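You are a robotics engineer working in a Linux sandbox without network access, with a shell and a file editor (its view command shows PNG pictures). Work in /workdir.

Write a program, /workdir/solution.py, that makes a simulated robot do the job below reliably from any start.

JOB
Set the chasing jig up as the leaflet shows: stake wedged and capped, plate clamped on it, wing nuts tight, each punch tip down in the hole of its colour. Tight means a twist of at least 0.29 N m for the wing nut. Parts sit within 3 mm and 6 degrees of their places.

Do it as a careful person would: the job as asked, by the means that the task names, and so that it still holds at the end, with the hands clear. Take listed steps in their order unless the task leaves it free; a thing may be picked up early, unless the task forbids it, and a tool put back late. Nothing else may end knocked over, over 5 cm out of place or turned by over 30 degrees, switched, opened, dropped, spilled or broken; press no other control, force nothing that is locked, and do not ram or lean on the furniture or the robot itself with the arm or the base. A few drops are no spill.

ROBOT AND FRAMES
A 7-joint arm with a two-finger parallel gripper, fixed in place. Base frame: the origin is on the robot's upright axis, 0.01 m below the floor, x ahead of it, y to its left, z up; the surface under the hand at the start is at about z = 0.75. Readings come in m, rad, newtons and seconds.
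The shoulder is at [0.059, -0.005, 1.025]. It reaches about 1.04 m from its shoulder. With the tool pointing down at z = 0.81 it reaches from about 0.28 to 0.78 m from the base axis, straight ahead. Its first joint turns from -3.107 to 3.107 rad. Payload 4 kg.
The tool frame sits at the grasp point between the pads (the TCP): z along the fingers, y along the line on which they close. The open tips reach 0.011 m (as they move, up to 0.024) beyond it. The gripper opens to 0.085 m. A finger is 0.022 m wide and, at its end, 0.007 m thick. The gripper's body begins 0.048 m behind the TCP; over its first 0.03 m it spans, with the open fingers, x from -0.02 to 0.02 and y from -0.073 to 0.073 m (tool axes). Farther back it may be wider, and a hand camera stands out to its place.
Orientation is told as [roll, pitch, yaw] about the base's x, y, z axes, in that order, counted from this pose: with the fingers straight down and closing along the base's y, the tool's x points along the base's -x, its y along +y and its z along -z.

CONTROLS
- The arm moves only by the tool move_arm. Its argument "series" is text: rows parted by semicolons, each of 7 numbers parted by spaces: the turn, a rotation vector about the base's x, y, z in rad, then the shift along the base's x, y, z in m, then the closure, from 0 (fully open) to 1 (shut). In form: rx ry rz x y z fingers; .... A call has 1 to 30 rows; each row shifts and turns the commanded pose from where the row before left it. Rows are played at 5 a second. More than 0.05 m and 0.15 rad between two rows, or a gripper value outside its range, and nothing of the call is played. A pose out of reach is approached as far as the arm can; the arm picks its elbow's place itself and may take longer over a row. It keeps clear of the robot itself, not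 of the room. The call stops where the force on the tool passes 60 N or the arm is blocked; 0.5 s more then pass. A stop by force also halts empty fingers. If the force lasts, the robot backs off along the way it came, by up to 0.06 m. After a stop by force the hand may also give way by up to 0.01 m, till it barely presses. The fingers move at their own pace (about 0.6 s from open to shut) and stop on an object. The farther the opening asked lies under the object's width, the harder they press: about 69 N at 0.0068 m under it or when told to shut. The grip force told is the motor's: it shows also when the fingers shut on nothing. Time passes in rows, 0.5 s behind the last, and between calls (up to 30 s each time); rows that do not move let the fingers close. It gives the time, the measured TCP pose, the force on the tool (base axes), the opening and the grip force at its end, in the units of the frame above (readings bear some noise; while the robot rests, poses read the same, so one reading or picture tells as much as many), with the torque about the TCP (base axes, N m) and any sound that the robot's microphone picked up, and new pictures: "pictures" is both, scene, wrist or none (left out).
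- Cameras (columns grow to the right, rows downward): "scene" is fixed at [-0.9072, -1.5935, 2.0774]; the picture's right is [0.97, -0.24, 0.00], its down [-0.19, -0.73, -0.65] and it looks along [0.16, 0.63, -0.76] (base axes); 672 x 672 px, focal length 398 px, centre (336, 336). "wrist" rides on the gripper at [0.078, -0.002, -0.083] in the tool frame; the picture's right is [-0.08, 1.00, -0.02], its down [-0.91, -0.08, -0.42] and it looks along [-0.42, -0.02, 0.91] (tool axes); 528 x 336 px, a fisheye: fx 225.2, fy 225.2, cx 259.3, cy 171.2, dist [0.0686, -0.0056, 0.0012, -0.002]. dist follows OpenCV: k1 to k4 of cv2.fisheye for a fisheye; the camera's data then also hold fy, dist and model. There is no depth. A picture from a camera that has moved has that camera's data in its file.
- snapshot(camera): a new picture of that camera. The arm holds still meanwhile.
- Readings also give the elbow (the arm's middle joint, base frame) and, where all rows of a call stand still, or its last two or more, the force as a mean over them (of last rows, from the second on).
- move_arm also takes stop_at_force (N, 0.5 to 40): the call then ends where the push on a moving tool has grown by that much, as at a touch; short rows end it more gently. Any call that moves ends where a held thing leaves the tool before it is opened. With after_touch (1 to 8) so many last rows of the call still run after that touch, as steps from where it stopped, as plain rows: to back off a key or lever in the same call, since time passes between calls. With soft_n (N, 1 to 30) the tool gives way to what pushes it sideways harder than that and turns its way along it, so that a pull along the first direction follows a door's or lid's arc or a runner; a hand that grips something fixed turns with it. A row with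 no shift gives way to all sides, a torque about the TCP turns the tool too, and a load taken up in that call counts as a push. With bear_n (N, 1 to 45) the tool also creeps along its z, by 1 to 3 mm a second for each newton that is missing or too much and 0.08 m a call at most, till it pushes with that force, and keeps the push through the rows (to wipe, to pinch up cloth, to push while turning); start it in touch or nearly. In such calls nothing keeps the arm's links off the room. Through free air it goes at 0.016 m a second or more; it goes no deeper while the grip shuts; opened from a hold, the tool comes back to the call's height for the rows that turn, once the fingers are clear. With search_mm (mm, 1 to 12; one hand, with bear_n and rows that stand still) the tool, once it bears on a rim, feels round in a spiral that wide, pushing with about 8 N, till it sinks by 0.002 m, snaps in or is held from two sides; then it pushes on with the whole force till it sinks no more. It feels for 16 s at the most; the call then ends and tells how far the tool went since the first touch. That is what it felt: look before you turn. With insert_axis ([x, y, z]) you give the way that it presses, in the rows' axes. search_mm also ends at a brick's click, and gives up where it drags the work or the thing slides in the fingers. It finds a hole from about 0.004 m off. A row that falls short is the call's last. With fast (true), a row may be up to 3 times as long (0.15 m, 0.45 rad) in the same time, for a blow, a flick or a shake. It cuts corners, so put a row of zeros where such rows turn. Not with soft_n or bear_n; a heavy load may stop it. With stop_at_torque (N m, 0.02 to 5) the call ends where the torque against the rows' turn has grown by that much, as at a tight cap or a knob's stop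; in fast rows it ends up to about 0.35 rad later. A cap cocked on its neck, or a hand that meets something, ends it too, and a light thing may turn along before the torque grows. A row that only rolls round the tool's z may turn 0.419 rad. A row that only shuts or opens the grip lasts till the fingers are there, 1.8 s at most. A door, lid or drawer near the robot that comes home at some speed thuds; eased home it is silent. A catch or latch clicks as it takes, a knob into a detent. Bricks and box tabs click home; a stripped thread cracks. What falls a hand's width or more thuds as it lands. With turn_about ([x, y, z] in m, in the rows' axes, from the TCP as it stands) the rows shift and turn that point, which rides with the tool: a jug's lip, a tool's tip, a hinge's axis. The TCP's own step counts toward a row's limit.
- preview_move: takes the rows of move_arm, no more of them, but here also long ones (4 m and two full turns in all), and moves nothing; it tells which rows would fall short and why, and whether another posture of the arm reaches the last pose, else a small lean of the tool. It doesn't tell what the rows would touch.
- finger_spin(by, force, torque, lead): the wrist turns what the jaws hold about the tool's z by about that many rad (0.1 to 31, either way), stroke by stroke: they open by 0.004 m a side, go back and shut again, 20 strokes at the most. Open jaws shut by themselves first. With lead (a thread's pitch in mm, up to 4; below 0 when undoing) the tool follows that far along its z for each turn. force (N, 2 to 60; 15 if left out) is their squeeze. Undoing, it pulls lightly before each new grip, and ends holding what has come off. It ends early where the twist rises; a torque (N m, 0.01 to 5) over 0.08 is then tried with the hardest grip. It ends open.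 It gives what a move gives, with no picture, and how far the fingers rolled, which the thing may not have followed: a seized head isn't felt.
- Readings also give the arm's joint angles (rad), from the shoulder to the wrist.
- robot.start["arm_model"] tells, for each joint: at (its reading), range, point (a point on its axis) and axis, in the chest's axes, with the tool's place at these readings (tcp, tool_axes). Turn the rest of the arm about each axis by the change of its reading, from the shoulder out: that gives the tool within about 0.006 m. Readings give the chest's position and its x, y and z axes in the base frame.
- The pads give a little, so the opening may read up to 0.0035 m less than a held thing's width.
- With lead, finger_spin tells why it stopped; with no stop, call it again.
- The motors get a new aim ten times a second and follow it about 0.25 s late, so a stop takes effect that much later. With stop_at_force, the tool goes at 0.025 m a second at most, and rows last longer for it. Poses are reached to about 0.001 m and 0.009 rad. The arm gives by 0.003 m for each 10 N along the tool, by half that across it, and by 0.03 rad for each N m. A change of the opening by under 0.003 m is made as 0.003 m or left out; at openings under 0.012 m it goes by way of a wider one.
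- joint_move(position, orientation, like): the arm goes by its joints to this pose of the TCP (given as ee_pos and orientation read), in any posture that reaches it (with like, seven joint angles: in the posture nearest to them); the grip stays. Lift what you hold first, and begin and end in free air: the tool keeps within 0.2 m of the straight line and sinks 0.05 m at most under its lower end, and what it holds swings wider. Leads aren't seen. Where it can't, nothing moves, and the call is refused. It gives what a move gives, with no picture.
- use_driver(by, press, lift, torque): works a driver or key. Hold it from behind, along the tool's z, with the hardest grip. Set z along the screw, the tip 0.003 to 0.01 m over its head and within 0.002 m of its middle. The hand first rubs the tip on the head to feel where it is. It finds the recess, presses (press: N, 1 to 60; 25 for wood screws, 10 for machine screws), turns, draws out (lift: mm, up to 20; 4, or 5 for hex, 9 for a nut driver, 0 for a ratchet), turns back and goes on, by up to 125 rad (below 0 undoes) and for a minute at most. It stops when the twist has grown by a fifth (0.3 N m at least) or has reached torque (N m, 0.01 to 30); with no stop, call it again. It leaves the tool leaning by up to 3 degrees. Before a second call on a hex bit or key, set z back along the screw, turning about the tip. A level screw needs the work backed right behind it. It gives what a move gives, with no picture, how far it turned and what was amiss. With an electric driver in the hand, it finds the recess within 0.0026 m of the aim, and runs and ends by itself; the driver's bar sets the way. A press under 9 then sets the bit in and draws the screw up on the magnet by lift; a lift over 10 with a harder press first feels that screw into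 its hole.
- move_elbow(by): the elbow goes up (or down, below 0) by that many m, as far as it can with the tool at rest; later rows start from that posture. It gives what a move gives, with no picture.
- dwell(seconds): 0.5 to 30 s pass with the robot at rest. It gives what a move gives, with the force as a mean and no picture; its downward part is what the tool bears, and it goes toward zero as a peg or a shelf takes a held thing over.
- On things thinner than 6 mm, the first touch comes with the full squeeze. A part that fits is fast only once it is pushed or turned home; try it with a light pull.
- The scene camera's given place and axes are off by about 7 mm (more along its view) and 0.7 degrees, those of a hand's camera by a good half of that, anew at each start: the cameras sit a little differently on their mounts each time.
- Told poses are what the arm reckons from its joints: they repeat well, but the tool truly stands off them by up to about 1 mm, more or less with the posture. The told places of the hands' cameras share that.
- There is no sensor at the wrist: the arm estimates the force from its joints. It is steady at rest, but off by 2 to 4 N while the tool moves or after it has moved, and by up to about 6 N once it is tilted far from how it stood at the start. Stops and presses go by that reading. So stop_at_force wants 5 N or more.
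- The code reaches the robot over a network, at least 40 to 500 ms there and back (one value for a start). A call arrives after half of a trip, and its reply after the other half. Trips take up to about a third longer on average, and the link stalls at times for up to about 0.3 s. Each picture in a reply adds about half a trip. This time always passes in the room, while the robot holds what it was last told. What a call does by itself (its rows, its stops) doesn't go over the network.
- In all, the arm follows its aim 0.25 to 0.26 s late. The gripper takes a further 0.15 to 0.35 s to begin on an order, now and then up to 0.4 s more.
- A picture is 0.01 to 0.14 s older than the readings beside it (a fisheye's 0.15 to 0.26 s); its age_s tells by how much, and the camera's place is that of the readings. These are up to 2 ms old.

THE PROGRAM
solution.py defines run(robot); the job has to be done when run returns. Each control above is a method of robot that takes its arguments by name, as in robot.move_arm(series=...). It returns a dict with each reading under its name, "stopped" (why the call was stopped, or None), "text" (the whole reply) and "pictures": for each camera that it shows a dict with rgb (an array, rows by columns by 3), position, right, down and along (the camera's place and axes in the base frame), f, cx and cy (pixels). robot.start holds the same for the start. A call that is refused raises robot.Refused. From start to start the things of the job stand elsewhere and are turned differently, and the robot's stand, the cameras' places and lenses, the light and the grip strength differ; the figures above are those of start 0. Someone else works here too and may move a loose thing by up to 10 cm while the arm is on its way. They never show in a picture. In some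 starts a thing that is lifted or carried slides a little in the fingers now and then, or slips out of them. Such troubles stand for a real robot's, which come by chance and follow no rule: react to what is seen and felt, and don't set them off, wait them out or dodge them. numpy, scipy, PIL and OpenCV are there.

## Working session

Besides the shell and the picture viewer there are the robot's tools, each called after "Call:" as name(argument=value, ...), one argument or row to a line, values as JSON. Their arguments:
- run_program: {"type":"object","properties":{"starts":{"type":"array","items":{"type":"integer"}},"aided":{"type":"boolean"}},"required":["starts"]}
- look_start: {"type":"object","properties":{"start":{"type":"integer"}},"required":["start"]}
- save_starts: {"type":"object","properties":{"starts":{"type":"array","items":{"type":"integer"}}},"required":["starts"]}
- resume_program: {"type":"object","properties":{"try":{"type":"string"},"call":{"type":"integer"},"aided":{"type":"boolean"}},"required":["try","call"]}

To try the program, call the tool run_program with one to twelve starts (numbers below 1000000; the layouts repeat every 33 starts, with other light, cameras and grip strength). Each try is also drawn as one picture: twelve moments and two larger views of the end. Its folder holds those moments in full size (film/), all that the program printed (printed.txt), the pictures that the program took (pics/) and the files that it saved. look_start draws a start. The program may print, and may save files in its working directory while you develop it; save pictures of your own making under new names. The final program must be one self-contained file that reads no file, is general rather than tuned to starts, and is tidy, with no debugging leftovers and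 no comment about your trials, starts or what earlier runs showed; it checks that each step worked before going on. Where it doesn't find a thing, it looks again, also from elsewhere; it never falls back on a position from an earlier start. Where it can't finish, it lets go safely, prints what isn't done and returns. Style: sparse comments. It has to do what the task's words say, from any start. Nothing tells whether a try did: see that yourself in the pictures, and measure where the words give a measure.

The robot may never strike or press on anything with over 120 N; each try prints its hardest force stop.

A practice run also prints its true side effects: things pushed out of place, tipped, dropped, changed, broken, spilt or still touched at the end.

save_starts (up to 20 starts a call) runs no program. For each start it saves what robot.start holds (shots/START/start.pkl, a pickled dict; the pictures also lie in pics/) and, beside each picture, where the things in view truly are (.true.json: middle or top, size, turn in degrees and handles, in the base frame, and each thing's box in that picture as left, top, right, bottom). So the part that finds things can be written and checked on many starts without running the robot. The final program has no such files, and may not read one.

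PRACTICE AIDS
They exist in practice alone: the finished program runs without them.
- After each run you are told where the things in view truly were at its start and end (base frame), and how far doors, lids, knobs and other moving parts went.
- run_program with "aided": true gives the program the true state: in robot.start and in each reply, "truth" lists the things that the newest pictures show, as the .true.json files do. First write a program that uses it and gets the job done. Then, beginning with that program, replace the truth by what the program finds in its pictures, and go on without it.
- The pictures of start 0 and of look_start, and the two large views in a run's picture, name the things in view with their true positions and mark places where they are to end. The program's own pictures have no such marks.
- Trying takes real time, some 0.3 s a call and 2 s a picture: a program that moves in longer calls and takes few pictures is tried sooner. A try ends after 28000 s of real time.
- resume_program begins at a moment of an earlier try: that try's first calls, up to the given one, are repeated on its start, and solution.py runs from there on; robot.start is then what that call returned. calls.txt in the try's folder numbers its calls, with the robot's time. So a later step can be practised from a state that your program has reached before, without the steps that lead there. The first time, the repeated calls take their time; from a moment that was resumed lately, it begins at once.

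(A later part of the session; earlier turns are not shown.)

```bash
cd /workdir; cat src/e_arm.py src/g_plan.py
```

```text
# ---------------------------------------------------------------- arm

SHOULDER = np.array([0.06, 0.0, 1.025])
UPPER_ARM, FOREARM, WRIST = 0.4208, 0.3143, 0.3095
OPEN = 0.085


class Trouble(Exception):
    """A step did not work."""


class Gone(Trouble):
    """A thing is not where it was."""

    def __init__(self, thing):
        super().__init__(f"the {thing.kind.name} is not where it was")
        self.thing = thing


def wrist_of(T):
    return T[:3, 3] - T[:3, 2] * WRIST - SHOULDER


def overreach(T):
    """How far the wrist is beyond the distance at which the shoulder still lifts with ease."""
    return max(0.0, norm(wrist_of(T)[:2]) - 0.63)


def angle_about(a, b, axis):
    return np.arctan2((np.cross(a, b) * axis).sum(-1), (a * b).sum(-1))


def postures(T):
    """Strain and joint angles for a tool pose, at each swivel of the elbow. From 100 on it can't be taken."""
    w, z = wrist_of(T), T[:3, 2]
    d, swivel, side = norm(w), np.arange(-48, 49, 6) * DEG, unit(np.cross(EZ, w))
    lift = np.arccos(np.clip((UPPER_ARM ** 2 + d ** 2 - FOREARM ** 2) / (2 * UPPER_ARM * d), -1, 0.999))
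    out = np.cos(swivel)[:, None] * np.cross(w / d, side) + np.sin(swivel)[:, None] * side
    upper = np.cos(lift) * w / d + np.sin(lift) * out
    fore = unit(w - upper * UPPER_ARM)
    ahead = np.where(upper[:, :2] @ w[:2] < 0, -1, 1)
    axis2, axis4, axis6 = unit(np.cross(EZ, upper)) * ahead[:, None], unit(np.cross(upper, fore)), unit(np.cross(fore, z))
    q = np.c_[bearing(upper.T * ahead), ahead * np.arccos(upper[:, 2]), -angle_about(axis2, axis4, upper),
              angle_about(upper, fore, axis4), -angle_about(axis4, axis6, fore), angle_about(fore, z, axis6),
              -angle_about(axis6, -T[:3, 1], z)]
    near = np.c_[(q[:, 5] - 1.7) / 0.27, (0.6 - q[:, 5]) / 0.3, (np.abs(q[:, 6]) - 2.55) / 0.4,
                 (np.abs(q[:, 4]) - 1.5) / 0.7, (np.abs(q[:, 0]) - 1.45) / 0.4]
    beyond = (near.max(axis=1) > 1) | (not 0.262 < d < 0.728 or norm(w[:2]) < 0.2)
    return swivel ** 2 * 2 + (np.maximum(near, 0) ** 2).sum(1) + max(0, (d - 0.68) / 0.05) ** 2 + 100 * beyond, q


def strain(T):
    least = postures(T)[0].min()
    return least if least < 100 else np.inf


def posture(T, *later):
    """Joint angles for a pose, with the elbow where it also suits the poses that follow."""
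    strains, joints = postures(T)
    return joints[np.argmin(strains + sum(postures(other)[0] for other in later))]


def posture_like(T, joints):
    return min(postures(T)[1], key=lambda q: norm(q - joints))


def tool_at(q):
    T = pose(SHOULDER)
    for turn, bend, length in ((q[0], q[1], UPPER_ARM), (-q[2], q[3], FOREARM), (-q[4], q[5], WRIST)):
        T = T @ pose(R=rot(EZ * turn) @ rot(EY * bend)) @ pose(EZ * length)
    return T @ flat(ORIGIN, np.pi - q[6])


def raised(T, height):
    """The pose lifted to at least a height, and drawn in as far as the reach then demands."""
    limit, T = max(0.71, norm(wrist_of(T))), shifted(T, EZ * max(0.0, height - T[2, 3]))
    w = wrist_of(T)
    return shifted(T, heading(bearing(w)) * min(0.0, np.sqrt(max(limit ** 2 - w[2] ** 2, 0.0)) - norm(w[:2])))


def above(T, height):
    """The pose lifted to a height, or as near to it as the arm can still hold the tool that way."""
    lifts = (raised(T, z) for z in np.arange(height, T[2, 3], -0.02))
    return next((high for high in lifts if np.isfinite(strain(high))), T)


def between(A, B, step=0.045, turn=0.14):
    shift, vector = B[:3, 3] - A[:3, 3], rotvec(B[:3, :3] @ A[:3, :3].T)
    n = int(max(1, np.ceil(norm(shift) / step), np.ceil(norm(vector) / turn)))
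    return [pose(A[:3, 3] + shift * t, rot(vector * t) @ A[:3, :3]) for t in np.arange(1, n + 1) / n]


def series(start, poses, closure):
    rows = []
    for A, B in zip([start] + poses, poses):
        row = np.r_[rotvec(B[:3, :3] @ A[:3, :3].T), B[:3, 3] - A[:3, 3], closure]
        rows.append(" ".join(f"{v:.6f}" for v in row))
    return "; ".join(rows)


class Arm:
    """The robot's controls, worked with absolute poses. `aim` follows the commanded pose."""

    def __init__(self, robot):
        self.robot, self.closure, self.optics = robot, 0.0, Optics()
        self.note(robot.start)
        self.aim = self.tool

    def note(self, reply):
        self.reply = reply
        self.tool = pose(reply["ee_pos"], Rotation.from_euler("xyz", reply["orientation"]).as_matrix() @ TOOL_DOWN)
        self.gap, self.torque, self.joints = reply["finger_gap"], reply["torque"][2], np.array(reply["joint angles"])
        self.force = np.array(reply["ft_force"])  #D
        return reply

    def play(self, poses, turn=0.148, **options):
        """Moves through the poses; False where it was stopped or fell short."""
        poses = [T for A, B in zip([self.aim] + poses, poses) for T in between(A, B, 0.049, turn)]
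        for i in range(0, len(poses), 30):
            part = poses[i:i + 30]
            reply = self.note(self.robot.move_arm(series=series(self.aim, part, self.closure), **options))
            if reply["stopped"] or "out of reach" in reply["text"]:
                self.aim = self.tool
                return False
            self.aim = self.tool if "bear_n" in options else part[-1]
        return True

    def line(self, T, step=0.045, **options):
        if overreach(self.aim) and T[2, 3] > self.aim[2, 3]:
            step = min(step, 0.006)
        return np.allclose(self.aim, T, atol=1e-5) or self.play(between(self.aim, T, step), **options)

    def move(self, by, step=0.02, **options):
        return self.line(shifted(self.aim, by), step, **options)

    def twist(self, angle, rise=0.0, **options):
        """Rolls the downward tool about its own axis, anticlockwise as seen from above."""
        parts = np.linspace(0, 1, int(abs(angle) / 0.4) + 2)[1:]
        return self.play([self.aim @ flat(-EZ * rise * t, -angle * t) for t in parts], 0.41, **options)

    def settle(self, T):
        """In free air: a fine move from the measured pose, in the whole steps that the arm can make."""
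        shift = np.round((T - self.tool)[:3, 3] / MM) * MM
        turn = np.round(rotvec(T[:3, :3] @ self.tool[:3, :3].T) / (0.5 * DEG)) * 0.5 * DEG
        self.aim = self.tool
        if shift.any() or turn.any():
            self.line(shifted(turned(self.tool, turn, self.tool[:3, 3]), shift), 0.01)

    def press(self, goal, way, force, past=0.004, step=0.003):
        """Advances along a way until a little past the goal or until it is held up; gives what is left to go."""
        left = (goal - self.tool)[:3, 3] @ way
        for _ in range(4):
            free = self.move(way * ((goal - self.aim)[:3, 3] @ way + past), step, stop_at_force=force)
            before, left = left, (goal - self.tool)[:3, 3] @ way
            if free or left < 0.001 or before - left < 0.001:
                break
        return left

    def joint_move(self, T, joints):
        """Gives the reply, or None where the move is refused."""
        angles = Rotation.from_matrix(T[:3, :3] @ TOOL_DOWN).as_euler("xyz")
        with contextlib.suppress(self.robot.Refused):
            self.note(self.robot.joint_move(position=T[:3, 3].tolist(), orientation=angles.tolist(), like=joints.tolist()))
            self.aim = self.tool if self.reply["stopped"] else T
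            return self.reply

    def swing(self, joints, T=None):
        """Goes by the joints to a posture, or to the pose T in nearly that posture; from close quarters it starts gently."""
        stops = np.linspace(self.joints, joints, int(abs(joints - self.joints)[:4].max() / 0.9) + 2)
        for a, b in zip(stops, stops[1:]):
            goal = T if T is not None and np.allclose(b, joints) else tool_at(b)
            reply = self.joint_move(goal, b)
            if not reply and self.play([tool_at(a + t * (b - a)) for t in np.linspace(0.03, 0.3, 10)], stop_at_force=15):
                reply = self.joint_move(goal, b)
                log('REFUSED, then', bool(reply), a.round(2), b.round(2))  #D
            if not reply or reply["stopped"]:
                return False
        return True

    def jaws(self, gap):
        closure = float(np.clip(1 - gap / OPEN, 0, 1))
        if closure != self.closure:
            self.closure = closure
            self.play([self.aim])

    def view(self):
        return View(self.reply["pictures"]["wrist"], self.tool, self.gap, self.optics)

    def look(self):
        self.play([self.aim], pictures="wrist")
        return self.view()


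# ---------------------------------------------------------------- grasps and clearance

ALL_ROUND = np.arange(0, 360, 15) * DEG
ANY, ACROSS, ALONG = [heading(angle) for angle in ALL_ROUND], (EY, -EY), (EX, -EX)
PLATE_SLOPE = 20 * DEG

# A grip: its cost, the point between the pads, the closing lines, the width there, how far the tips should
# reach past the point and how far below it they may, and whether it suits the thing's place in the jig.
Grip = collections.namedtuple("Grip", "cost point lines width depth room final")
GRIPS = {
    STAKE: [Grip(0, (0, 0, 62), ANY, 48.3, 8, 8, True)],
    WEDGE: [Grip(cost, (x, 0, 8.5), ACROSS, 11.6, 6, 6.5, x < -20)
            for cost, x in ((0.1, -50), (0, -38), (0.1, -28), (0, -6), (0.5, 20))],
    CAP: [Grip(0, (0, 0, 10), ANY, 56.5, 6, 7, True)],
    DOG: [Grip(0, (1, 0, 6), ACROSS, 21.2, 4, 4, True), Grip(0.4, (14, 0, 6), ACROSS, 21.2, 4, 4, True),
          Grip(0.6, (-11, 0, 6), ACROSS, 21.2, 4, 4, True), Grip(0.6, (-1.4, 0, 6), ALONG, 49.2, 4, 4, False)],
    NUT: [Grip(0, (0, 0, 14), ACROSS, 38.7, 6, 7, True), Grip(0.1, (0, 0, 16), ACROSS, 38.7, 6, 14.5, False)],
    PUNCH: [Grip(0, (0, 0, 82), ANY, 11.5, 10, 25, True)],
}

# A grasp: its cost, the tool's pose, the thing's pose in the tool once it is held, its width and the opening.
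Grasp = collections.namedtuple("Grasp", "cost tool hold width opening")


class Held:
    """A thing in the fingers: its pose in the tool frame, the opening on it, where it was taken and how it looked."""

    def __init__(self, thing, hold, width, taken_at):
        self.thing, self.hold, self.width, self.taken_at = thing, hold, width, taken_at
        self.first_hold, self.origin, self.shape = hold, thing.T, thing.kind.shape

    def tool_for(self, T):
        return T @ inv(self.hold)


def tip_reach(gap):
    return finger_outlines(gap)[0][0][0][1] * MM


def pad_spot(R, depth, limits):
    """Where on the pads (x, and how far in from the tips) a point sits best if they may sink only so far under it."""
    x, inset = np.meshgrid(np.arange(-9, 9.1, 0.5) * MM, np.linspace(1.5 * MM, depth, 12))
    merit = np.minimum(inset, 11 * MM - np.abs(x)) + 0.3 * inset - 0.1 * np.abs(x)
    for down, room in ((down @ R, room) for down, room in limits):
        merit[11 * MM * abs(down[0]) - x * down[0] + inset * down[2] > room + 1e-5] = -1
    best = np.unravel_index(merit.argmax(), merit.shape)
    return (x[best], inset[best]) if merit[best] > 0 else None


def makeshift_grips(thing):
    """Grips across any level line on which the pads would meet the thing about face to face."""
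    middle = thing.kind.middle / thing.kind.mm
    points = thing.kind.shape.points / thing.kind.mm - middle
    for angle, offset in itertools.product(ALL_ROUND[:12], (0, -7, 7)):
        x, y, _ = axes = rot(EZ * angle).T @ thing.T[:3, :3]
        u, v, w = axes @ points[abs(points @ x - offset) < 10].T
        near, far = v < v.min() + 0.5, v > v.max() - 0.5
        skew = max(u[near].min() - u[far].max(), u[far].min() - u[near].max(), 0) / np.ptp(v)
        if skew < 0.25 and np.ptp(v) < 60:
            point = middle + [offset, (v.min() + v.max()) / 2, min(w[near].mean(), w[far].mean())] @ axes
            yield Grip(1.5 + 5 * skew + abs(offset) / 14, point, (y, -y), np.ptp(v), 5, 99, False)


def side_grasps(thing, final):
    """Grasps with the closing line level, and for a mere move also ones that lean sideways."""
    kind, mm, floor = thing.kind, thing.kind.mm, thing.floor
    pitches = np.arange(-70, 71, 10) * DEG
    if final and kind is not PUNCH:
        pitches = [] if not upright(thing.T) else [0] if kind is NUT else pitches
    grips = [(grip, pitches) for grip in GRIPS[kind] if grip.final or not final]
    if not final:
        grips += [(grip, [0]) for grip in makeshift_grips(thing)]
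    for grip, pitches in grips:
        for line, pitch in itertools.product(np.array(grip.lines) @ thing.T[:3, :3].T, pitches):
            y, sink = unit(line * [1, 1, 0]), max(0.0, abs(line[2]) * grip.width * mm / 2 - 1.5 * MM)
            point, width = apply(thing.T, np.array(grip.point) * mm) - EZ * sink, grip.width * mm * (line @ y)
            clearance = np.clip(point[2] - floor - 3 * MM, 0.4 * MM, 1.6 * MM)
            R = rot(y * pitch) @ np.c_[np.cross(EZ, y), y, -EZ]
            limits = [(-EZ, point[2] - floor - clearance), (-thing.T[:3, 2], grip.room * mm)]
            spot = abs(line[2]) < 0.4 and pad_spot(R, grip.depth * mm, limits)
            if not spot:
                continue
            tool = pose(point - R @ [spot[0], 0, tip_reach(width) - spot[1]], R)
            cost = grip.cost + 1.5 * abs(pitch) + max(0, 3.5 - spot[1] / MM) / 2 + 50 * sink
            cost += 40 * overreach(tool) * (kind is STAKE)
            hold = inv(tool) @ thing.T
            for extra, slack in ((0, 0.016), (0.7, 0.008)):
                yield Grasp(cost + extra, tool, hold, width, width + slack)
            for roll in np.array([-16, -7, 7, 16] if kind in (WEDGE, DOG) and not final else []) * DEG:
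                if (width + 0.011) * abs(roll) < spot[1] + MM:
                    leaning = shifted(turned(tool, R[:, 0] * roll, point), EZ * (width / 2 + 0.009) * abs(roll))
                    yield Grasp(cost + 1.5 + 4 * abs(roll), leaning, hold, width, width + 0.008)


def rim_grasps(plate):
    """Pinches of the plate's sloping wall, with one finger under it and just above the table."""
    for angle, side, roll in itertools.product(ALL_ROUND, (-1, 1), np.array([54, 48, 40, 32]) * DEG):
        tip = apply(plate.T, (EZ * 13.5 - heading(angle) * 67) * PLATE.mm)
        axes = [plate.T[:3, :3] @ hand(angle - side * np.pi / 2, 0, side * a) for a in (roll, np.pi / 2 - PLATE_SLOPE)]
        tool, level = (pose(tip - R[:, 2] * tip_reach(0), R) for R in axes)
        opening = 2 * ((13.5 * PLATE.mm - 1.5 * MM) / np.sin(roll) - 7.5 * MM)
        yield Grasp(5 * abs(50 * DEG - roll), tool, inv(level) @ plate.T, 0.004, opening)


def grasps(thing, final):
    return rim_grasps(thing) if thing.kind is PLATE else side_grasps(thing, final)


@functools.lru_cache(None)
def finger_points(gap_mm):
    points = []
    for outline, half in finger_outlines(gap_mm * MM):
        for a, b in zip(np.array(outline), np.roll(outline, 1, axis=0)):
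            points += [(x, side * y, z) for y, z in np.linspace(a, b, int(norm(b - a) / 9) + 1, endpoint=False)
                       for side in (-1, 1) for x in np.linspace(-half, half, int(half / 4) + 2)]
    return np.array(points) * MM


def body_points(eye):
    """Points on the gripper's body and its plug, the wrist, the camera and its bracket, in the tool frame."""
    rings = [lifted(circle(36 if z > -110 else 48, n=14), z) for z in range(-66, -340, -18)]
    rings += itertools.product([-54], (-16, 0, 16), (-83, -105, -127))
    x, y, z = eye / MM
    rings += [lifted(circle(radius, x - inward, y, 10), z + dz)
              for radius, inward, dz in ((8, 0, 8), (21, 0, 2), (24, -2, -12), (24, 0, -28), (24, 15, -45))]
    return np.vstack(rings) * MM


class Terrain:
    """Heights that the hand has to stay above, widened by a small, a middling and a large margin."""

    def __init__(self, bench, things, body):
        heights = np.maximum(bench.clutter, bench.relief(things))
        self.bench, self.body, self.costs = bench, body, {}
        self.maps = [cv2.dilate(heights, disc(radius)) for radius in (1, 4, 11)]

    def depth(self, points, margin):
        return (self.bench.at(self.maps[margin], points) - points[:, 2]).max()

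    def cost(self, T, gap):
        """How awkward and how tight a tool pose is; infinite where it can't be taken."""
        key = (T.round(4) + 0.0).tobytes(), gap
        if key not in self.costs:
            fingers, body = apply(T, finger_points(round(gap / MM))), apply(T, self.body)
            if self.depth(fingers, 0) > -0.001 or self.depth(body, 1) > -0.003:
                self.costs[key] = np.inf
            else:
                self.costs[key] = (strain(T) + 0.8 * (self.depth(fingers, 1) > 0)
                                   + 0.2 * (self.depth(fingers, 2) > 0) + 0.5 * (self.depth(body, 2) > -0.015))
        return self.costs[key]

    def cheapest(self, options, limit=np.inf):
        """Of options (cost, [(tool pose, gap, weight), ...], result), the total cost and the result of the best."""
        best = None
        for cost, stations, result in sorted(options, key=lambda option: option[0]):
            for T, gap, weight in stations:
                if cost < limit:
                    cost += weight * self.cost(T, gap)
            if cost < limit:
                limit, best = cost, result
        return limit, best
```

```bash
cd /workdir; cat src/h_look.py src/i_handle.py
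```

```text
# ---------------------------------------------------------------- getting about and looking

SURVEY = [(-0.1, 0.15), (0, 0.38), (0.22, 0.36), (0.2, 0.1), (0.2, -0.15), (0.24, -0.38), (0, -0.42), (-0.1, -0.2)]
CALIBRATION = [(50, 0), (90, 25), (130, 0), (180, -22), (230, 0), (270, 25), (310, 0)]
TUCKED = (0.1, 0, 1.45, 0, 1.5)
# Slanting views: how many, the height to aim at, the axis to look across, and the turns to tell apart.
SLANTS = {STAKE: (2, 18, ORIGIN, range(0, 180, 15)), WEDGE: (1, 9, EX, (0, 180)), NUT: (1, 10, EY, ()), PUNCH: (0, 77, ORIGIN, ())}


def lookalikes(thing):
    """The poses that look much like a thing's own from above."""
    kind, T = thing.kind, thing.T
    if upright(T):
        return [turned(T, EZ * turn * DEG, thing.middle) for turn in SLANTS[kind][3]]
    spot = flat(np.r_[thing.middle[:2], thing.floor], bearing(T[:3, 2]))
    return [spot @ rest for rest, _ in kind.rests[1:]]


class Scout:
    """Moves the hand over the bench and keeps the knowledge of it up to date."""

    def __init__(self, robot):
        self.arm, self.held, self.shunned = Arm(robot), None, []
        self.camera = inv(self.arm.tool) @ self.arm.view().camera()

    def eye_pose(self, R, point, distance):
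        """The tool pose with these axes from which the camera sees a point clear of the fingers, and the ray."""
        ray = R @ self.camera[:3, :3] @ rot(EX * 12 * DEG)[:, 2]
        return pose(point - distance * ray - R @ self.camera[:3, 3], R), ray

    def look_from_high(self, R, point, distance):
        T = self.eye_pose(R, point, distance)[0]
        if np.isfinite(strain(T)):
            self.arm.swing(posture(T), T)
        return self.arm.look()

    def find_jig(self):
        """Finds the jig, and from views all round it the size of things and the camera's true place."""
        arm, view = self.arm, self.arm.view()
        JIG.resize(1)
        top = (norm(chroma(view.rgb) - view.table_colour()) < 0.1) & (view.clear > 0)
        spots = view.on_level(np.argwhere(top)[:, ::-1], 0.745)
        ahead = bearing(np.unique(np.round(spots[norm(spots[:, :2]) < 0.85] / 0.03), axis=0).sum(axis=0))
        for swing, yaw in itertools.product((0, 0.35, -0.35, 0.7, -0.7), (180, 130)):
            toward = ahead + swing
            view = self.look_from_high(hand(toward + yaw * DEG, -10 * DEG), heading(toward) * 0.48 + EZ * 0.78, 0.36)
            fits = [Fit(JIG.shape, [view], sized_pose, guess, [0.02, 0.02, 0.003, 0.1, 0.1], (8, 6, 4, 3))
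                    for guess in jig_guesses(view, 0.745)]
            fit = max(fits, key=lambda fit: fit.quality, default=None)
            if fit and fit.quality > 0.65:
                break
        else:
            raise Trouble("the jig was not found")
        centre = apply(sized_pose(fit.x), [0, -0.03, 0.08])
        self.views = [view] + [self.look_from_high(hand(bearing(centre) + yaw * DEG, pitch * DEG), centre,
                                                   0.28 if pitch else 0.24) for yaw, pitch in CALIBRATION]
        fit = Fit(JIG.shape, self.views, sized_pose, np.r_[fit.x, np.zeros(6)],
                  [0.01, 0.01, 0.02, 0.05, 0.05] + [0.004] * 3 + [0.007] * 3, (10, 8, 6, 4, 3, 2, 2), calibrate=True)
        if fit.quality < 0.7:
            raise Trouble("the views of the jig do not agree")
        arm.optics.mount = fit.x[5:]
        arm.optics.green = np.median([view.table_colour() for view in self.views], axis=0)
        self.camera = inv(view.tool) @ view.camera()
        for kind in KINDS:
            kind.resize(fit.x[4])
        self.bench = Bench(flat(fit.x[:3], fit.x[3]), self.views)

    def terrain(self, thing=None):
        return Terrain(self.bench, self.bench.others(thing), body_points(self.camera[:3, 3]))

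    def dislike(self, T):
        """A cost for poses like those where something went wrong."""
        return sum(1.5 for bad in self.shunned if norm((T - bad)[:3, 3]) < 0.08 and np.trace(T[:3, :3].T @ bad[:3, :3]) > 2.8)

    def route(self, T, later, terrain):
        """The lowest way across for the hand and its load: a pose above the present one, postures, and a pose above T."""
        def too_near(stops):
            for a, b in zip(stops, stops[1:]):
                for q in np.linspace(a, b, int(norm((b - a) * [0.8, 0.7, 0.4, 0.5, 0.3, 0.3, 0.15]) / 0.02) + 2):
                    yield terrain.depth(apply(tool_at(q), points), 1) > -0.02

        arm, points = self.arm, np.vstack([finger_points(round(self.arm.gap / MM)), terrain.body])
        if self.held:
            points = np.vstack([points, apply(self.held.hold, self.held.thing.kind.hull)])
        heights = np.arange(min(arm.aim[2, 3], T[2, 3], self.bench.z + 0.36), self.bench.z + 0.45, 0.02)
        for inward, height in itertools.product((0, 0.4, 1), heights):
            A, B = above(arm.aim, height), above(T, height)
            a, b = posture_like(A, arm.joints), posture(B, T, *later)
            stops = [a] + [q + inward * (np.r_[q[0], TUCKED, q[6]] - q) for q in (a, b) if inward] + [b]
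            if not any(too_near(stops)):
                break
        # A hand that already stands too near something may leave by the highest way.
        return A, None if any(itertools.dropwhile(bool, too_near(stops))) else stops[1:], B

    def travel(self, T, *later):
        """Up, across and down to T, in a posture that suits the later poses too."""
        arm = self.arm
        A, stops, B = self.route(T, later, self.terrain(self.held and self.held.thing))
        if not (stops and arm.line(A) and all(map(arm.swing, stops[:-1])) and arm.swing(stops[-1], B) and (B is T or arm.line(T))):
            log('no way', bool(stops), arm.reply['stopped'])  #D
            self.shunned.append(T)
            raise Trouble("the way was not free")

    def look_at(self, point, distances, ray_cost, thing=None):
        """Takes a picture of a point from the handiest place."""
        terrain, sight, options = self.terrain(), self.terrain(thing), []
        for yaw, pitch, (rank, distance) in itertools.product(ALL_ROUND, np.arange(-50, 51, 10) * DEG, enumerate(distances)):
            T, ray = self.eye_pose(hand(yaw, pitch), point, distance)
            line = point - np.outer(np.arange(0.02, 0.16, 0.008), ray)
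            blocked = 3 * (sight.depth(line, 0) > 0) + (sight.depth(line, 1) > 0) + 0.4 * (sight.depth(line, 2) > 0)
            turn = abs(wrap(yaw - bearing(point) - np.pi) - self.arm.joints[6])
            cost = ray_cost(ray) + 0.5 * rank + 0.15 * turn + self.dislike(T) + (blocked if thing else 0)
            options.append((cost, [(shifted(T, -0.015 * EZ), self.arm.gap, 0.5), (T, self.arm.gap, 1)], T))
        _, T = terrain.cheapest(options)
        if T is None:
            raise Trouble("there is no place to look from")
        self.travel(T)
        return self.arm.look()

    def look_down(self, point, distances=(0.2, 0.25, 0.3), thing=None):
        return self.look_at(point, distances, lambda ray: 8 * (1 + ray[2]), thing)

    def look_aslant(self, thing, earlier=()):
        def cost(ray):
            seen_before = any(unit(ray[:2]) @ unit((thing.middle - view.eye)[:2]) > 0.85 for view in earlier)
            return 8 * (ray[2] + 0.6) ** 2 + 4 * seen_before + 2 * (ray @ thing.T[:3, :3] @ crosswise) ** 2

        _, height, crosswise, _ = SLANTS[thing.kind]
        return self.look_at(apply(thing.T, EZ * height * thing.kind.mm), (0.17, 0.21, 0.26), cost, thing)

    def survey(self):
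        """Looks over the whole table and lists the loose things."""
        bench, views = self.bench, []
        self.arm.jaws(OPEN)
        for x, y in SURVEY:
            with contextlib.suppress(Trouble):
                views.append(self.look_down(apply(bench.jig, [x, y, 0]), (0.33, 0.29, 0.4, 0.46)))
                bench.chart(self.views + views)
        self.shunned += [view.tool for view in views]
        self.views = views
        bench.take_stock(views)
        log('stock', [(t.kind.name, t.hole if t.kind is PUNCH else round(t.score, 2)) for t in bench.loose])  #D

    def look_close(self, thing):
        """Finds a thing from close above its place, and gives the view."""
        view = self.look_down(thing.middle, (0.24, 0.28) if thing.kind is PLATE else (0.18, 0.22, 0.27), thing)
        found = self.bench.sightings(thing, [view], thing.middle, 0.04, 0.72)
        if not found:
            raise Gone(thing)
        thing.T = found[0].T
        return view

    def inspect(self, thing):
        """Finds a loose thing's exact pose; what the view from above leaves open, slanting ones tell."""
        kind, keep = thing.kind, unhidden(self.bench.others(thing))
        if kind is PUNCH and upright(thing.T):
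            return self.inspect_punch(thing, keep)
        views = [self.look_close(thing)]
        if kind in SLANTS and lookalikes(thing):
            for _ in range(SLANTS[kind][0]):
                views.append(self.look_aslant(thing, views[1:]))
            thing.T = refined(kind, lookalikes(thing), views, keep)[1].T
            log('  slant', describe(thing), terr(thing))  #D

    def inspect_punch(self, punch, keep):
        view = self.look_aslant(punch)
        score, seen = refined(PUNCH, [punch.T], [view], keep)
        log('punch', round(score, 2), self.bench.hole_for(punch, [view]), terr(seen))  #D
        punch.T = seen.T
        if score < 0.55 or self.bench.hole_for(punch, [view]) != punch.hole:
            self.survey()
            raise Trouble("the punch is not where it was")

    def find_again(self, thing):
        """Looks for a thing round the place where it last was, and then over the whole table."""
        centre, views, tried = np.r_[thing.middle[:2], self.bench.z], [], []
        self.arm.jaws(OPEN)
        for x, y in [(0, 0), *circle(0.045, n=3)]:
            with contextlib.suppress(Trouble):
                views.append(self.look_down(centre + [x, y, 0], (0.27, 0.32, 0.38)))
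            for seen in self.bench.sightings(thing, views, centre, 0.16, 0.62)[:4]:
                if all(norm(seen.middle - spot) > 0.02 for spot in tried):
                    thing.T = seen.T
                    tried.append(seen.middle)
                    with contextlib.suppress(Trouble):
                        return self.look_close(thing)
        self.survey()


# ---------------------------------------------------------------- taking and putting

# Tilts from which a wing nut that is let go drops onto its foot, with their costs.
NUT_TILTS = [(0, 0), (15 * DEG, 0.8), (24 * DEG, 2)]
SLID = 0.28


def lean(T):
    return np.arccos(np.clip(-T[2, 2], -1, 1))


def way_in(T, height):
    """The poses by which the hand comes down to T; fingers that lie one above the other end along themselves."""
    back = shifted(T, -T[:3, 2] * (0.025 if abs(T[2, 1]) > 0.1 else 0))
    return [raised(back, back[2, 3] + height), back, T]


def spun(T, turns):
    return [T @ flat(ORIGIN, turn) for turn in turns]


class Handler(Scout):
    """Takes loose things, and puts them down or into their places."""

    def room_round(self, thing, level):
        """For each cell, how far it is from the table's edge and from anything else that stands above a level."""
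        bench = self.bench
        free = np.maximum(bench.clutter, bench.relief(bench.others(thing))) <= level + 2 * MM
        return ndimage.distance_transform_edt(free & (bench.table > 0)) * CELL

    def free_spots(self, thing):
        """A few clear places on the table, in easy reach and not far from a thing."""
        bench = self.bench
        room = self.room_round(thing, bench.z) - thing.kind.radius
        cost = (120 * np.maximum(0.13 - room, 0) ** 2 + 1.2 * norm(bench.grid - thing.middle) + 99 * (room < 0.015)
                + 16 * np.maximum(abs(norm(bench.grid[..., :2]) - 0.56) - 0.08, 0))
        return [(cost[i, j], bench.grid[i, j]) for i, j in peaks(-cost, 41, -50)[:5]]

    def best_move(self, terrain, grasps, targets, way, limit=np.inf):
        """The cost, and the grasp and target, of the easiest move; `targets(grasp)` gives costs and poses."""
        def taking(grasp):
            stations = [(T, grasp.opening, weight) for T, weight in zip(way_in(grasp.tool, 0.05)[::-1], (1, 0.1, 0.3))]
            return terrain.cheapest([(grasp.cost + self.dislike(grasp.tool), stations, None)], limit + 1)[0]

        def putting(grasp, cost, target):
            T = target @ inv(grasp.hold)
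            return (cost + lean(T) + 8 * max(0, lean(T) - 55 * DEG) + self.dislike(T),
                    [(T, grasp.width + 0.01, 1), (shifted(T, -0.06 * way), grasp.width, 0.3)], (grasp, target))

        best = None
        for grasp in sorted(grasps, key=lambda grasp: grasp.cost):
            cost = taking(grasp) if grasp.cost < limit else limit
            if cost < limit:
                limit, move = terrain.cheapest([putting(grasp, cost + extra, T) for extra, T in targets(grasp)], limit)
                best = move or best
        return limit, best

    def plan(self, thing, goals, way):
        """A grasp and where to take the thing: to one of its goals, or first to where it can be taken better."""
        def on_table(R):
            return [(cost, resting(kind, rot(EZ * yaw) @ R, spot), heading(bearing(spot)))
                    for cost, spot in spots for yaw in ALL_ROUND[::2]]

        def righted(grasp):
            axis = unit(np.cross(grasp.hold[2, :3], -EZ))
            return [(cost + extra + 0.7 * norm(ahead @ T[:3, :3] - like_goal) * (len(goals) == 1), T)
                    for tilt, extra in (NUT_TILTS if kind is NUT else [(0, 0)]) for cost, T, ahead in on_table(rot(axis * tilt))]

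        def crosswise(_):
            axis = thing.T[:3, 2]
            level = rot(unit(np.cross(axis, EZ)) * max(0, -np.arcsin(axis[2]))) @ thing.T[:3, :3]
            return [(cost + 3 * abs(ahead @ T[:3, 2]), T) for cost, T, ahead in on_table(level)]

        terrain, kind = self.terrain(thing), thing.kind
        cost, move = self.best_move(terrain, grasps(thing, True), lambda _: [(0, goal) for goal in goals], way)
        log('plan', kind.name, round(cost, 2))  #D
        if cost < 5 + 4 * thing.moves:
            return *move, True
        spots, final, like_goal = self.free_spots(thing), True, heading(bearing(goals[0][:3, 3])) @ goals[0][:3, :3]
        detours = [(righted, 1.5)] * (kind is not PUNCH) + [(crosswise, 6 + 4 * thing.moves)] * (not upright(thing.T))
        for targets, price in detours:
            total, detour = self.best_move(terrain, grasps(thing, False), targets, -EZ, cost - price)
            if detour:
                cost, move, final = total, detour, False
                log('  detour', targets.__name__, round(cost, 2))  #D
        return move and (*move, final)

    def drag(self, thing):
        """Draws a low thing out of a tight place under the tips of the shut fingers."""
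        arm, room, top = self.arm, self.room_round(thing, thing.floor), thing.middle + EZ * (thing.middle[2] - thing.floor)
        paths = [top + np.outer(np.linspace(0, 0.06, 7), way) for way in ANY]
        paths = [(self.bench.at(room, path), path[-1]) for path in paths]
        options, leans = [], np.array([0, -15, 15, -30, 30]) * DEG
        for (widths, end), yaw, pitch, roll in itertools.product(paths, ALL_ROUND[::2], leans, leans[:3]):
            if widths.min() > min(widths[0] - CELL, thing.kind.radius):
                R = hand(yaw, pitch, roll)
                A, B = (pose(spot - R[:, 2] * tip_reach(0), R) for spot in (top, end))
                cost = 40 * max(0, 0.1 - widths[-1]) + 10 * abs(norm(end[:2]) - 0.56) + 3 * lean(A) + self.dislike(A)
                options.append((cost, [(A, 0, 1), (B, 0, 0.5)], (A, end - top)))
        _, move = self.terrain(thing).cheapest(options)
        if not move or top[2] - thing.floor > 0.03:
            raise Trouble(f"the {thing.kind.name} can't be taken where it lies")
        T, shift = move
        arm.jaws(0)
        self.travel(shifted(T, EZ * 0.02), T)
        self.shunned.append(T)
        left = arm.press(T, -EZ, 5, 0.008)
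        if left < 0.008:
            arm.play([arm.aim] * 8 + between(arm.aim, shifted(arm.aim, shift), 0.004), bear_n=9, insert_axis=[0, 0, -1])
        log('dragged', thing.kind.name, round(left / MM, 1), (shift / MM).round(), 'lean', round(lean(T) / DEG), arm.force)  #D
        arm.move(EZ * 0.03)
        self.find_again(thing)

    def take(self, thing, grasp):
        arm, kind, keep = self.arm, thing.kind, unhidden(self.bench.others(thing))
        self.travel(way_in(grasp.tool, 0.04)[0], grasp.tool)
        arm.jaws(grasp.opening)
        score, seen = refined(kind, [thing.T], [arm.look()], keep)
        log('hover', kind.name, round(score, 2), ((seen.middle - thing.middle) / MM).round(1), terr(seen))  #D
        if score < 0.4 or norm(seen.middle - thing.middle) > 0.005:
            self.shunned.append(grasp.tool)
            raise Gone(thing)
        shift = (seen.middle - thing.middle) * [0.6, 0.6, 0]
        thing.T, path = shifted(thing.T, shift), way_in(shifted(grasp.tool, shift), 0.04)
        if not (arm.play(path[1:], stop_at_force=9) and self.pinch(thing, grasp._replace(tool=path[-1]))):
            self.shunned.append(grasp.tool)
            arm.play(way_in(arm.aim, 0.04)[1::-1])
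            raise Trouble(f"the {kind.name} was not gripped")
        if kind not in (PLATE, PUNCH):
            held, view = self.held, arm.look()
            hold = self.held.hold  #D
            held.hold = held.first_hold = self.seen_hold(view, held.hold, (0.7, 0.4, 0.05, 0.1, 0.1, 1.5), (4, 3, 2))[1]
            held.shape = imprint(kind.shape, view.tool @ held.hold, view, keep)
            self.held.ref = (_calls[0], hold)  #D
            log('ref', ((self.held.hold - hold)[:3, 3] / MM).round(1), terr(Thing(kind, arm.tool @ self.held.hold)))  #D
        arm.move(EZ * (0.055 if kind is PUNCH else 0.015), 0.008)
        self.check_grip()

    def pinch(self, thing, grasp):
        """Shuts the fingers on a thing, feeling for the table first where they must reach right down to it."""
        arm = self.arm
        arm.settle(grasp.tool)
        lowest = apply(grasp.tool, finger_points(round(grasp.width / MM)))[:, 2].min()
        if thing.kind is NUT and lowest < thing.floor + 1.5 * MM:
            arm.jaws(grasp.width + 0.008)
            arm.move(-EZ * 0.006, 0.001, stop_at_force=5)
            log('touch', round((arm.tool - grasp.tool)[2, 3] / MM, 1), arm.force)  #D
        hold = inv(arm.tool) @ grasp.tool @ grasp.hold
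        arm.jaws(grasp.width - (0.005 if thing.kind is CAP else 0.012))
        log('gripped', thing.kind.name, round((arm.gap - grasp.width) / MM, 1), arm.reply['grip_force'], 'lean', round(lean(arm.tool) / DEG))  #D
        if -0.0036 < arm.gap - grasp.width < (0.008 if thing.kind is PLATE else 0.0038):
            self.held = Held(thing, hold, min(arm.gap, grasp.width), arm.tool)
        else:
            arm.jaws(max(grasp.opening, arm.gap + 0.008))
        return self.held

    def check_grip(self):
        arm, held = self.arm, self.held
        if "left the tool" in (arm.reply["stopped"] or "") or arm.gap < max(held.width - 0.004, 0.0005):
            raise Trouble(f"the {held.thing.kind.name} slipped")

    def seen_hold(self, view, guess, spread, reaches):
        """Merit and result of fitting the held thing; the spread is in mm and degrees across, along the grip and up."""
        def place(x):
            return shifted(turned(view.tool @ guess, axes @ x[3:], pads), axes @ x[:3])

        pads = apply(view.tool, EZ * (tip_reach(view.gap) - 0.005))
        axes = rot(EZ * (bearing(view.tool[:3, 1]) - np.pi / 2))
        shape, keep = self.held.shape, unhidden(self.bench.others(self.held.thing))
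        fit = Fit(shape, [view], place, np.zeros(6), np.multiply(spread, [MM] * 3 + [DEG] * 3), reaches, keep)
        return fit.quality + agreement(shape, fit.T, [view], keep)[0], inv(view.tool) @ fit.T

    def reseat(self, view, proof=SLID):
        """Sees where the held thing has slid to, if that fits the view better than its first hold by so much."""
        self.check_grip()
        held = self.held
        held.hold = held.first_hold
        keep_case(self, view)  #D
        still = self.seen_hold(view, held.hold, (0.5,) * 6, (3, 2))[0]
        sagged = [shifted(turned(held.hold, EY * tilt * DEG, EZ * 0.015), -view.tool[2, :3] * sag * MM)
                  for sag in (0, 3, 6, 9) for tilt in ((0, -7, 7) if held.thing.kind is PUNCH else (0,))]
        merit, hold = max((self.seen_hold(view, guess, (1, 0.3, 3, 0.3, 4, 0.3), (8, 6, 4, 3, 2)) for guess in sagged),
                          key=lambda pair: pair[0])
        log('reseat', held.thing.kind.name, round(still, 2), round(merit, 2), (view.tool[:3, :3] @ apply(hold - held.hold, held.thing.kind.middle) / MM).round(1), (rotvec(hold @ inv(held.hold)) / DEG).round(1), terr(Thing(held.thing.kind, view.tool @ held.hold)), 'gap', round((view.gap - held.width) / MM, 1))  #D
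        if merit > still + proof:
            held.hold = hold
            log('   SLID', terr(Thing(held.thing.kind, view.tool @ held.hold)))  #D
        held.thing.T = view.tool @ held.hold
        draw(view, [held.thing])  #D

    def carry(self, *targets):
        """Takes the held thing to the first of some poses."""
        self.travel(*map(self.held.tool_for, targets))

    def put_back(self):
        """Returns whatever is still in the fingers to where it was taken."""
        arm, held = self.arm, self.held
        arm.play([arm.aim] * 3)
        if arm.gap < OPEN * (1 - arm.closure) + (0.0015 if arm.closure < 1 else 0.0005):
            held.thing.T, self.held = arm.tool @ held.hold, None
            log('DROPPED', held.thing.kind.name, 'at', held.thing.middle - self.bench.z * EZ, 'from', held.origin[:2, 3])  #D
            raise Gone(held.thing)
        if held.thing.kind is PUNCH and upright(held.origin):
            self.insert(held.origin, -EZ, 45 * PUNCH.mm)
        else:
            self.travel(shifted(held.taken_at, EZ * 0.04), held.taken_at)
            arm.press(held.taken_at, -EZ, 6, 0)
        self.let_go()
        held.thing.T = held.origin

    def let_go(self):
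        arm, thing = self.arm, self.held.thing
        thing.T, self.held = arm.tool @ self.held.hold, None
        arm.jaws(arm.gap + 0.011)
        hover, back, _ = way_in(arm.aim, 0.04)
        arm.line(back, 0.005)
        arm.line(hover, 0.015)

    def set_down(self, target):
        self.carry(shifted(target, EZ * 0.02), target)
        self.reseat(self.arm.look())
        left = self.arm.press(self.held.tool_for(target), -EZ, 6, 0.003)
        self.held.thing.moves += 1
        log('set down', round(left / MM, 1))  #D
        self.let_go()

    def jig_shift(self, view, point):
        """By how much the jig near a point seems shifted from where the arm now stands."""
        hidden = unhidden(self.bench.others(self.bench.placed[0]))
        fit = Fit(JIG.shape, [view], lambda x: shifted(self.bench.jig, x), np.zeros(3), np.array([0.5, 0.5, 0.1]) * MM, (4, 3, 2),
                  lambda points, eye: (norm(points - point) < 0.1) & hidden(points, eye))
        log('jig shift', (fit.x / MM).round(1), round(fit.quality, 2))  #D
        return fit.x

    def insert(self, goal, way, depth):
        """Feeds the held thing along a way to its goal; it enters its seat a depth before that."""
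        arm, held, slack = self.arm, self.held, min(0.003, 0.4 * depth)
        self.carry(shifted(goal, -way * (depth + 0.015)), goal)
        for proof in (SLID, 0, np.inf):
            view = arm.look()
            self.reseat(view, proof)
            home = held.tool_for(shifted(goal, self.jig_shift(view, goal[:3, 3] - way * depth)))
            arm.line(shifted(home, -way * (depth + 0.004)), 0.01)
            arm.settle(shifted(home, -way * (depth + 0.003)))
            left = arm.press(home, way, 8, 0.002)
            log('pressed', round(left / MM, 1), ((arm.tool - home)[:3, 3] / MM).round(1), arm.force)  #D
            self.check_grip()
            if left > slack:
                arm.play([arm.aim] * 2, bear_n=10, search_mm=3, insert_axis=way.tolist())
                left = arm.press(home, way, 10, 0.002)
                log('searched', round(left / MM, 1), ((arm.tool - home)[:3, 3] / MM).round(1), arm.force)  #D
                self.check_grip()
            if left < slack:
                return
            arm.move(-way * (depth - left + 0.01), 0.004)
        raise Trouble(f"the {held.thing.kind.name} did not go in")
```

```bash
cd /workdir; cat src/j_job.py; head -c 7000 runs/045_start112/printed.txt
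```

```text
# ---------------------------------------------------------------- the job

STAKE_SEAT, WEDGE_SEAT, CAP_SEAT, PLATE_SEAT, PUNCH_SEAT = 32, -19, 96, 112.5, BOARD_TOP
DOG_TOP, HUB = POST_TOP + 9.8, 14.8
TIGHT = 0.6
TRIES = 10


class Job(Handler):
    def seat(self, x, y, z, frame=np.eye(4)):
        return self.bench.jig @ frame @ pose(np.array([x, y, z]) * JIG.mm)

    def nearest(self, things, kind, T):
        things = [thing for thing in things if thing.kind is kind]
        if not things:
            self.survey()
            raise Trouble(f"no {kind.name} was found")
        return min(things, key=lambda thing: norm(thing.middle - T[:3, 3]))

    def fetch(self, thing, goals, way=-EZ):
        """Takes a thing in a grasp that suits one of the goals, and gives that goal."""
        for _ in range(4):
            self.inspect(thing)
            move = self.plan(thing, goals, way)
            if not move:
                self.drag(thing)
                continue
            grasp, target, final = move
            self.take(thing, grasp)
            if final:
                return target
            self.set_down(target)
        raise Trouble(f"the {thing.kind.name} could not be taken the right way")

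    def confirm(self, thing, goal):
        """Checks that a thing sits in its place, with further looks if the first leaves doubt."""
        bench, view = self.bench, self.arm.look()
        for _ in range(3):
            score, seen = refined(thing.kind, [goal], [view], unhidden(bench.others(thing)))
            log('confirm', thing.kind.name, round(score, 2), ((seen.T - goal)[:3, 3] / MM).round(1), terr(Thing(thing.kind, goal)))  #D
            draw(view, [Thing(thing.kind, goal)])  #D
            if score > 0.45 and norm((seen.T - goal)[:3, 3]) < 0.003:
                thing.T = goal
                return bench.file(thing, bench.placed)
            self.shunned.append(view.tool)
            view = self.look_at(apply(goal, thing.kind.middle), (0.19, 0.24), lambda ray: 8 * (ray[2] + 0.75) ** 2, thing)
        raise Trouble(f"the {thing.kind.name} is not in its place")

    def fit_part(self, kind, goals, depth):
        self.fit_thing(self.nearest(self.bench.loose, kind, goals[0]), goals, depth)

    def fit_thing(self, thing, goals, depth):
        goal = self.fetch(thing, goals)
        self.insert(goal, -EZ, depth * JIG.mm)
        self.let_go()
        self.confirm(thing, goal)

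    def push(self, thing, options, past, force):
        """Pushes a thing with the side of the shut fingers; an option is a cost, the point to end at, and the way."""
        arm, moves = self.arm, []
        for (cost, end, way), yaw, tilt in itertools.product(options, (0, np.pi), np.arange(-10, 41, 10) * DEG):
            R = rot(EZ * bearing(way)) @ rot(-EY * tilt) @ hand(yaw)
            T = pose(end - R @ [0.011 * np.sign(R[:, 0] @ way), 0, tip_reach(0)], R)
            cost += abs(tilt - (10 * DEG if thing.kind is WEDGE else 0)) * 3 + self.dislike(T)
            moves.append((cost, [(shifted(T, way * by), 0, 1) for by in (0.004, -0.026)], (T, way)))
        _, move = self.terrain(thing).cheapest(moves)
        if not move:
            raise Trouble(f"there is no room to push the {thing.kind.name}")
        T, way = move
        arm.jaws(0)
        self.travel(shifted(T, -way * 0.026), T)
        arm.settle(shifted(T, -way * 0.025))
        left = arm.press(T, way, force, past, 0.002)
        log('pushed', thing.kind.name, round(left / MM, 1), arm.force, 'lean', round(lean(T) / DEG))  #D
        arm.move(-way * 0.015)
        arm.move(EZ * 0.04)
        arm.jaws(0.06)
        return left

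    def stake(self):
        self.fit_part(STAKE, spun(self.seat(0, 0, STAKE_SEAT), (0, np.pi)), BLOCK_TOP - STAKE_SEAT)

    def feed_wedge(self):
        goal, way = self.seat(-34, 0, SLOT_FLOOR + 1), self.bench.jig[:3, 0]
        wedge = self.nearest(self.bench.loose, WEDGE, goal)
        self.fetch(wedge, [goal], way)
        self.insert(goal, unit(way - 0.035 * EZ), 66 * JIG.mm)
        self.let_go()
        self.bench.file(wedge, self.bench.placed)

    def drive_wedge(self):
        goal = self.seat(WEDGE_SEAT, 0, SLOT_FLOOR)
        wedge = self.nearest(self.bench.placed, WEDGE, goal)
        if self.push(wedge, [(0, apply(goal, np.array([-60.5, 0, 9]) * JIG.mm), goal[:3, 0])], 0.012, 9) > 0.004:
            raise Trouble("the wedge did not go home")
        self.confirm(wedge, goal)

    def cap(self):
        self.fit_part(CAP, spun(self.seat(0, 0, CAP_SEAT), ALL_ROUND), 9)

    def lay_plate(self):
        goals = spun(self.seat(0, 0, PLATE_SEAT), ALL_ROUND)
        plate = self.nearest(self.bench.loose, PLATE, goals[0])
        goal = self.fetch(plate, goals)
        self.carry(shifted(goal, EZ * 0.05), goal)
        keep_case(self, self.arm.look())  #D
        log('plate', terr(Thing(PLATE, self.arm.tool @ self.held.hold)), self.arm.gap, self.arm.tool[:3, 2])  #D
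        self.check_grip()
        left = self.arm.press(self.held.tool_for(goal), -EZ, 6, 0.0)
        log('plate down', round(left / MM, 1), self.arm.force)  #D
        if left > 0.012:
            raise Trouble("the plate did not come down on the cap")
        self.let_go()
        self.bench.file(plate, self.bench.placed)

    def centre_plate(self):
        bench, goal = self.bench, self.seat(0, 0, PLATE_SEAT)
        plate = self.nearest(bench.placed, PLATE, goal)
        for tolerance in np.array([1.2, 1.4, 1.6, 2, 2.4]) * MM:
            self.arm.jaws(OPEN)
            view = self.look_down(goal[:3, 3], (0.22, 0.26))
            score, seen = refined(PLATE, [shifted(goal, by) for by in (ORIGIN, *lifted(circle(0.006, n=6), 0))],
                                  [view], unhidden(bench.others(plate)))
            off, plate.T = (seen.T - goal)[:3, 3], seen.T
            log('plate at', round(score, 2), (off / MM).round(1), terr(seen))  #D
            if score < 0.5:
                break
            if norm(off) < tolerance:
                return
            self.push(plate, [(20 * (1 + unit(off) @ way), goal[:3, 3] + (EZ * 11 - way * 79.2) * JIG.mm, way) for way in ANY], 0, 8)
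        raise Trouble("the plate is not centred")

    def dog(self, post):
        self.fit_part(DOG, [self.seat(STUD, 0, POST_TOP, post)], STUD_TOP - POST_TOP)

    def nut_on_stud(self, nut, view, post):
        """Sees how a nut on its stud is turned, and gives its height above the dog."""
        seat, keep = self.seat(STUD, 0, DOG_TOP, post), unhidden(self.bench.others(nut))
        poses = [Fit(NUT.shape, [view], lambda x: seat @ flat(x[:3], x[3]), [0, 0, height, yaw],
                     [0.0002, 0.0002, 0.004, 0.2], (6, 4, 3, 2), keep).T for height in (0, 0.004, 0.008) for yaw in ALL_ROUND[:12]]
        score, T = max(((agreement(NUT.shape, T, [view], keep)[0], T) for T in poses), key=lambda pair: pair[0])
        log('on stud', round(score, 2), ((T - seat)[:3, 3] / MM).round(1), terr(Thing(NUT, T)))  #D
        draw(view, [Thing(NUT, T)])  #D
        if score < 0.35:
            raise Trouble("the wing nut is not seen on its stud")
        nut.T = T
        return (T - seat)[2, 3]

    def start_nut(self, post):
        goals = spun(self.seat(STUD, 0, STUD_TOP - 4, post), ALL_ROUND)
        nut = self.nearest(self.bench.loose, NUT, goals[0])
        self.fetch(nut, goals)
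        self.insert(min(goals, key=lambda T: abs(posture(self.held.tool_for(T))[6] - 1.5)), -EZ, 4 * JIG.mm)
        self.arm.twist(-np.pi, bear_n=4, stop_at_torque=0.5)
        self.let_go()
        self.nut_on_stud(nut, self.arm.look(), post)
        self.bench.file(nut, self.bench.placed)

    def tighten_nut(self, post):
        """Turns a nut by its hub in half turns; once it bites, the pads' edges drive the wings."""
        arm, wide = self.arm, 39 * NUT.mm + 0.012
        spot = self.seat(STUD, 0, DOG_TOP + 3, post)[:3, 3] + EZ * tip_reach(HUB * NUT.mm)
        nut = self.nearest(self.bench.placed, NUT, pose(spot))
        first = (yaw_of(nut.T) - bearing(spot)) % np.pi
        T = pose(spot, hand(bearing(spot) + np.pi / 2 + first))
        arm.jaws(wide)
        self.travel(shifted(T, EZ * 0.03), T)
        self.nut_on_stud(nut, arm.look(), post)
        idle = [arm.torque]
        if abs(nut.T[:3, 0] @ T[:3, 0]) > 0.2 or not arm.line(T, stop_at_force=9):
            raise Trouble("the fingers did not get round the wing nut")
        for stroke in [first] + [np.pi] * 20:
            arm.settle(pose(spot, hand(bearing(-arm.tool[:3, 0]))))
            idle.append(arm.torque)
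            arm.jaws(0.004)
            free = arm.twist(-stroke, stop_at_torque=0.4)
            log('stroke', round(stroke, 1), free, round(arm.torque - np.mean(idle), 2), round(arm.gap / MM, 1), arm.joints[[0, 6]])  #D
            if not free or arm.torque > np.mean(idle) + 0.35:
                break
            arm.jaws(wide)
            arm.twist(np.pi)
        twists = [0, 0]
        while min(twists[-2:]) < TIGHT and len(twists) < 26:
            arm.twist(-3 * DEG)
            twists.append(arm.torque - np.mean(idle))
        log('twists', np.round(twists, 2))  #D
        arm.jaws(wide)
        arm.move(EZ * 0.03)
        if self.nut_on_stud(nut, arm.look(), post) > 0.004 or min(twists[-2:]) < TIGHT:
            raise Trouble("the wing nut is not tight")

    def punch(self, hole):
        goals = spun(self.seat(*HOLES[hole], PUNCH_SEAT), ALL_ROUND)
        punch = self.nearest([thing for thing in self.bench.loose if thing.hole == hole], PUNCH, goals[0])
        self.fit_thing(punch, goals, RACK_TOP - PUNCH_SEAT)

    def steps(self):
        steps = [("find the jig", self.find_jig), ("find the parts", self.survey), ("set the stake", self.stake),
                 ("feed the wedge", self.feed_wedge), ("drive the wedge", self.drive_wedge), ("cap the stake", self.cap),
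                 ("lay the plate", self.lay_plate), ("centre the plate", self.centre_plate)]
        steps += [(f"set dog {i}", functools.partial(self.dog, post)) for i, post in enumerate(POSTS, 1)]
        for i, post in enumerate(POSTS, 1):
            steps += [(f"start wing nut {i}", functools.partial(self.start_nut, post)),
                      (f"tighten wing nut {i}", functools.partial(self.tighten_nut, post))]
        return steps + [(f"rack punch {i + 1}", functools.partial(self.punch, i)) for i in range(len(HOLES))]

    def attempt(self, step):
        """Does a step, and after a trouble puts things straight and does it again."""
        trouble, self.shunned = None, []
        for _ in range(TRIES):
            try:
                if self.held:
                    self.put_back()
                if isinstance(trouble, Gone):
                    self.find_again(trouble.thing)
                return step()
            except Trouble as error:
                trouble = error
                log('TROUBLE', error)  #D
        raise trouble

    def withdraw(self):
        """Sets down whatever is held, and lifts the hand clear."""
        arm = self.arm
        if self.held:
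            with contextlib.suppress(Trouble):
                self.put_back()
        if self.held:
            arm.move(-EZ * (arm.tool[2, 3] - self.bench.z), stop_at_force=6)
            self.let_go()
        arm.line(above(arm.aim, arm.aim[2, 3] + 0.14))


def run(robot):
    robot = Spy(robot)  #D
    job = Job(robot)
    steps = job.steps()
    steps = dev_begin(job, steps)  #D
    try:
        while steps:
            dev_step(job, steps)  #D
            job.attempt(steps[0][1])
            del steps[0]
        print("The chasing jig is set up.")
    except Exception as trouble:
        log(traceback.format_exc(-2))  #D
        print(f"Stopped because {trouble}. Not done: {', '.join(name for name, _ in steps)}.")
    job.withdraw()
    dev_end(job)  #D
Stopped because no stake was found. Not done: set the stake, feed the wedge, drive the wedge, cap the stake, lay the plate, centre the plate, set dog 1, set dog 2, set dog 3, start wing nut 1, tighten wing nut 1, start wing nut 2, tighten wing nut 2, start wing nut 3, tighten wing nut 3, rack punch 1, rack punch 2, rack punch 3, rack punch 4.
```

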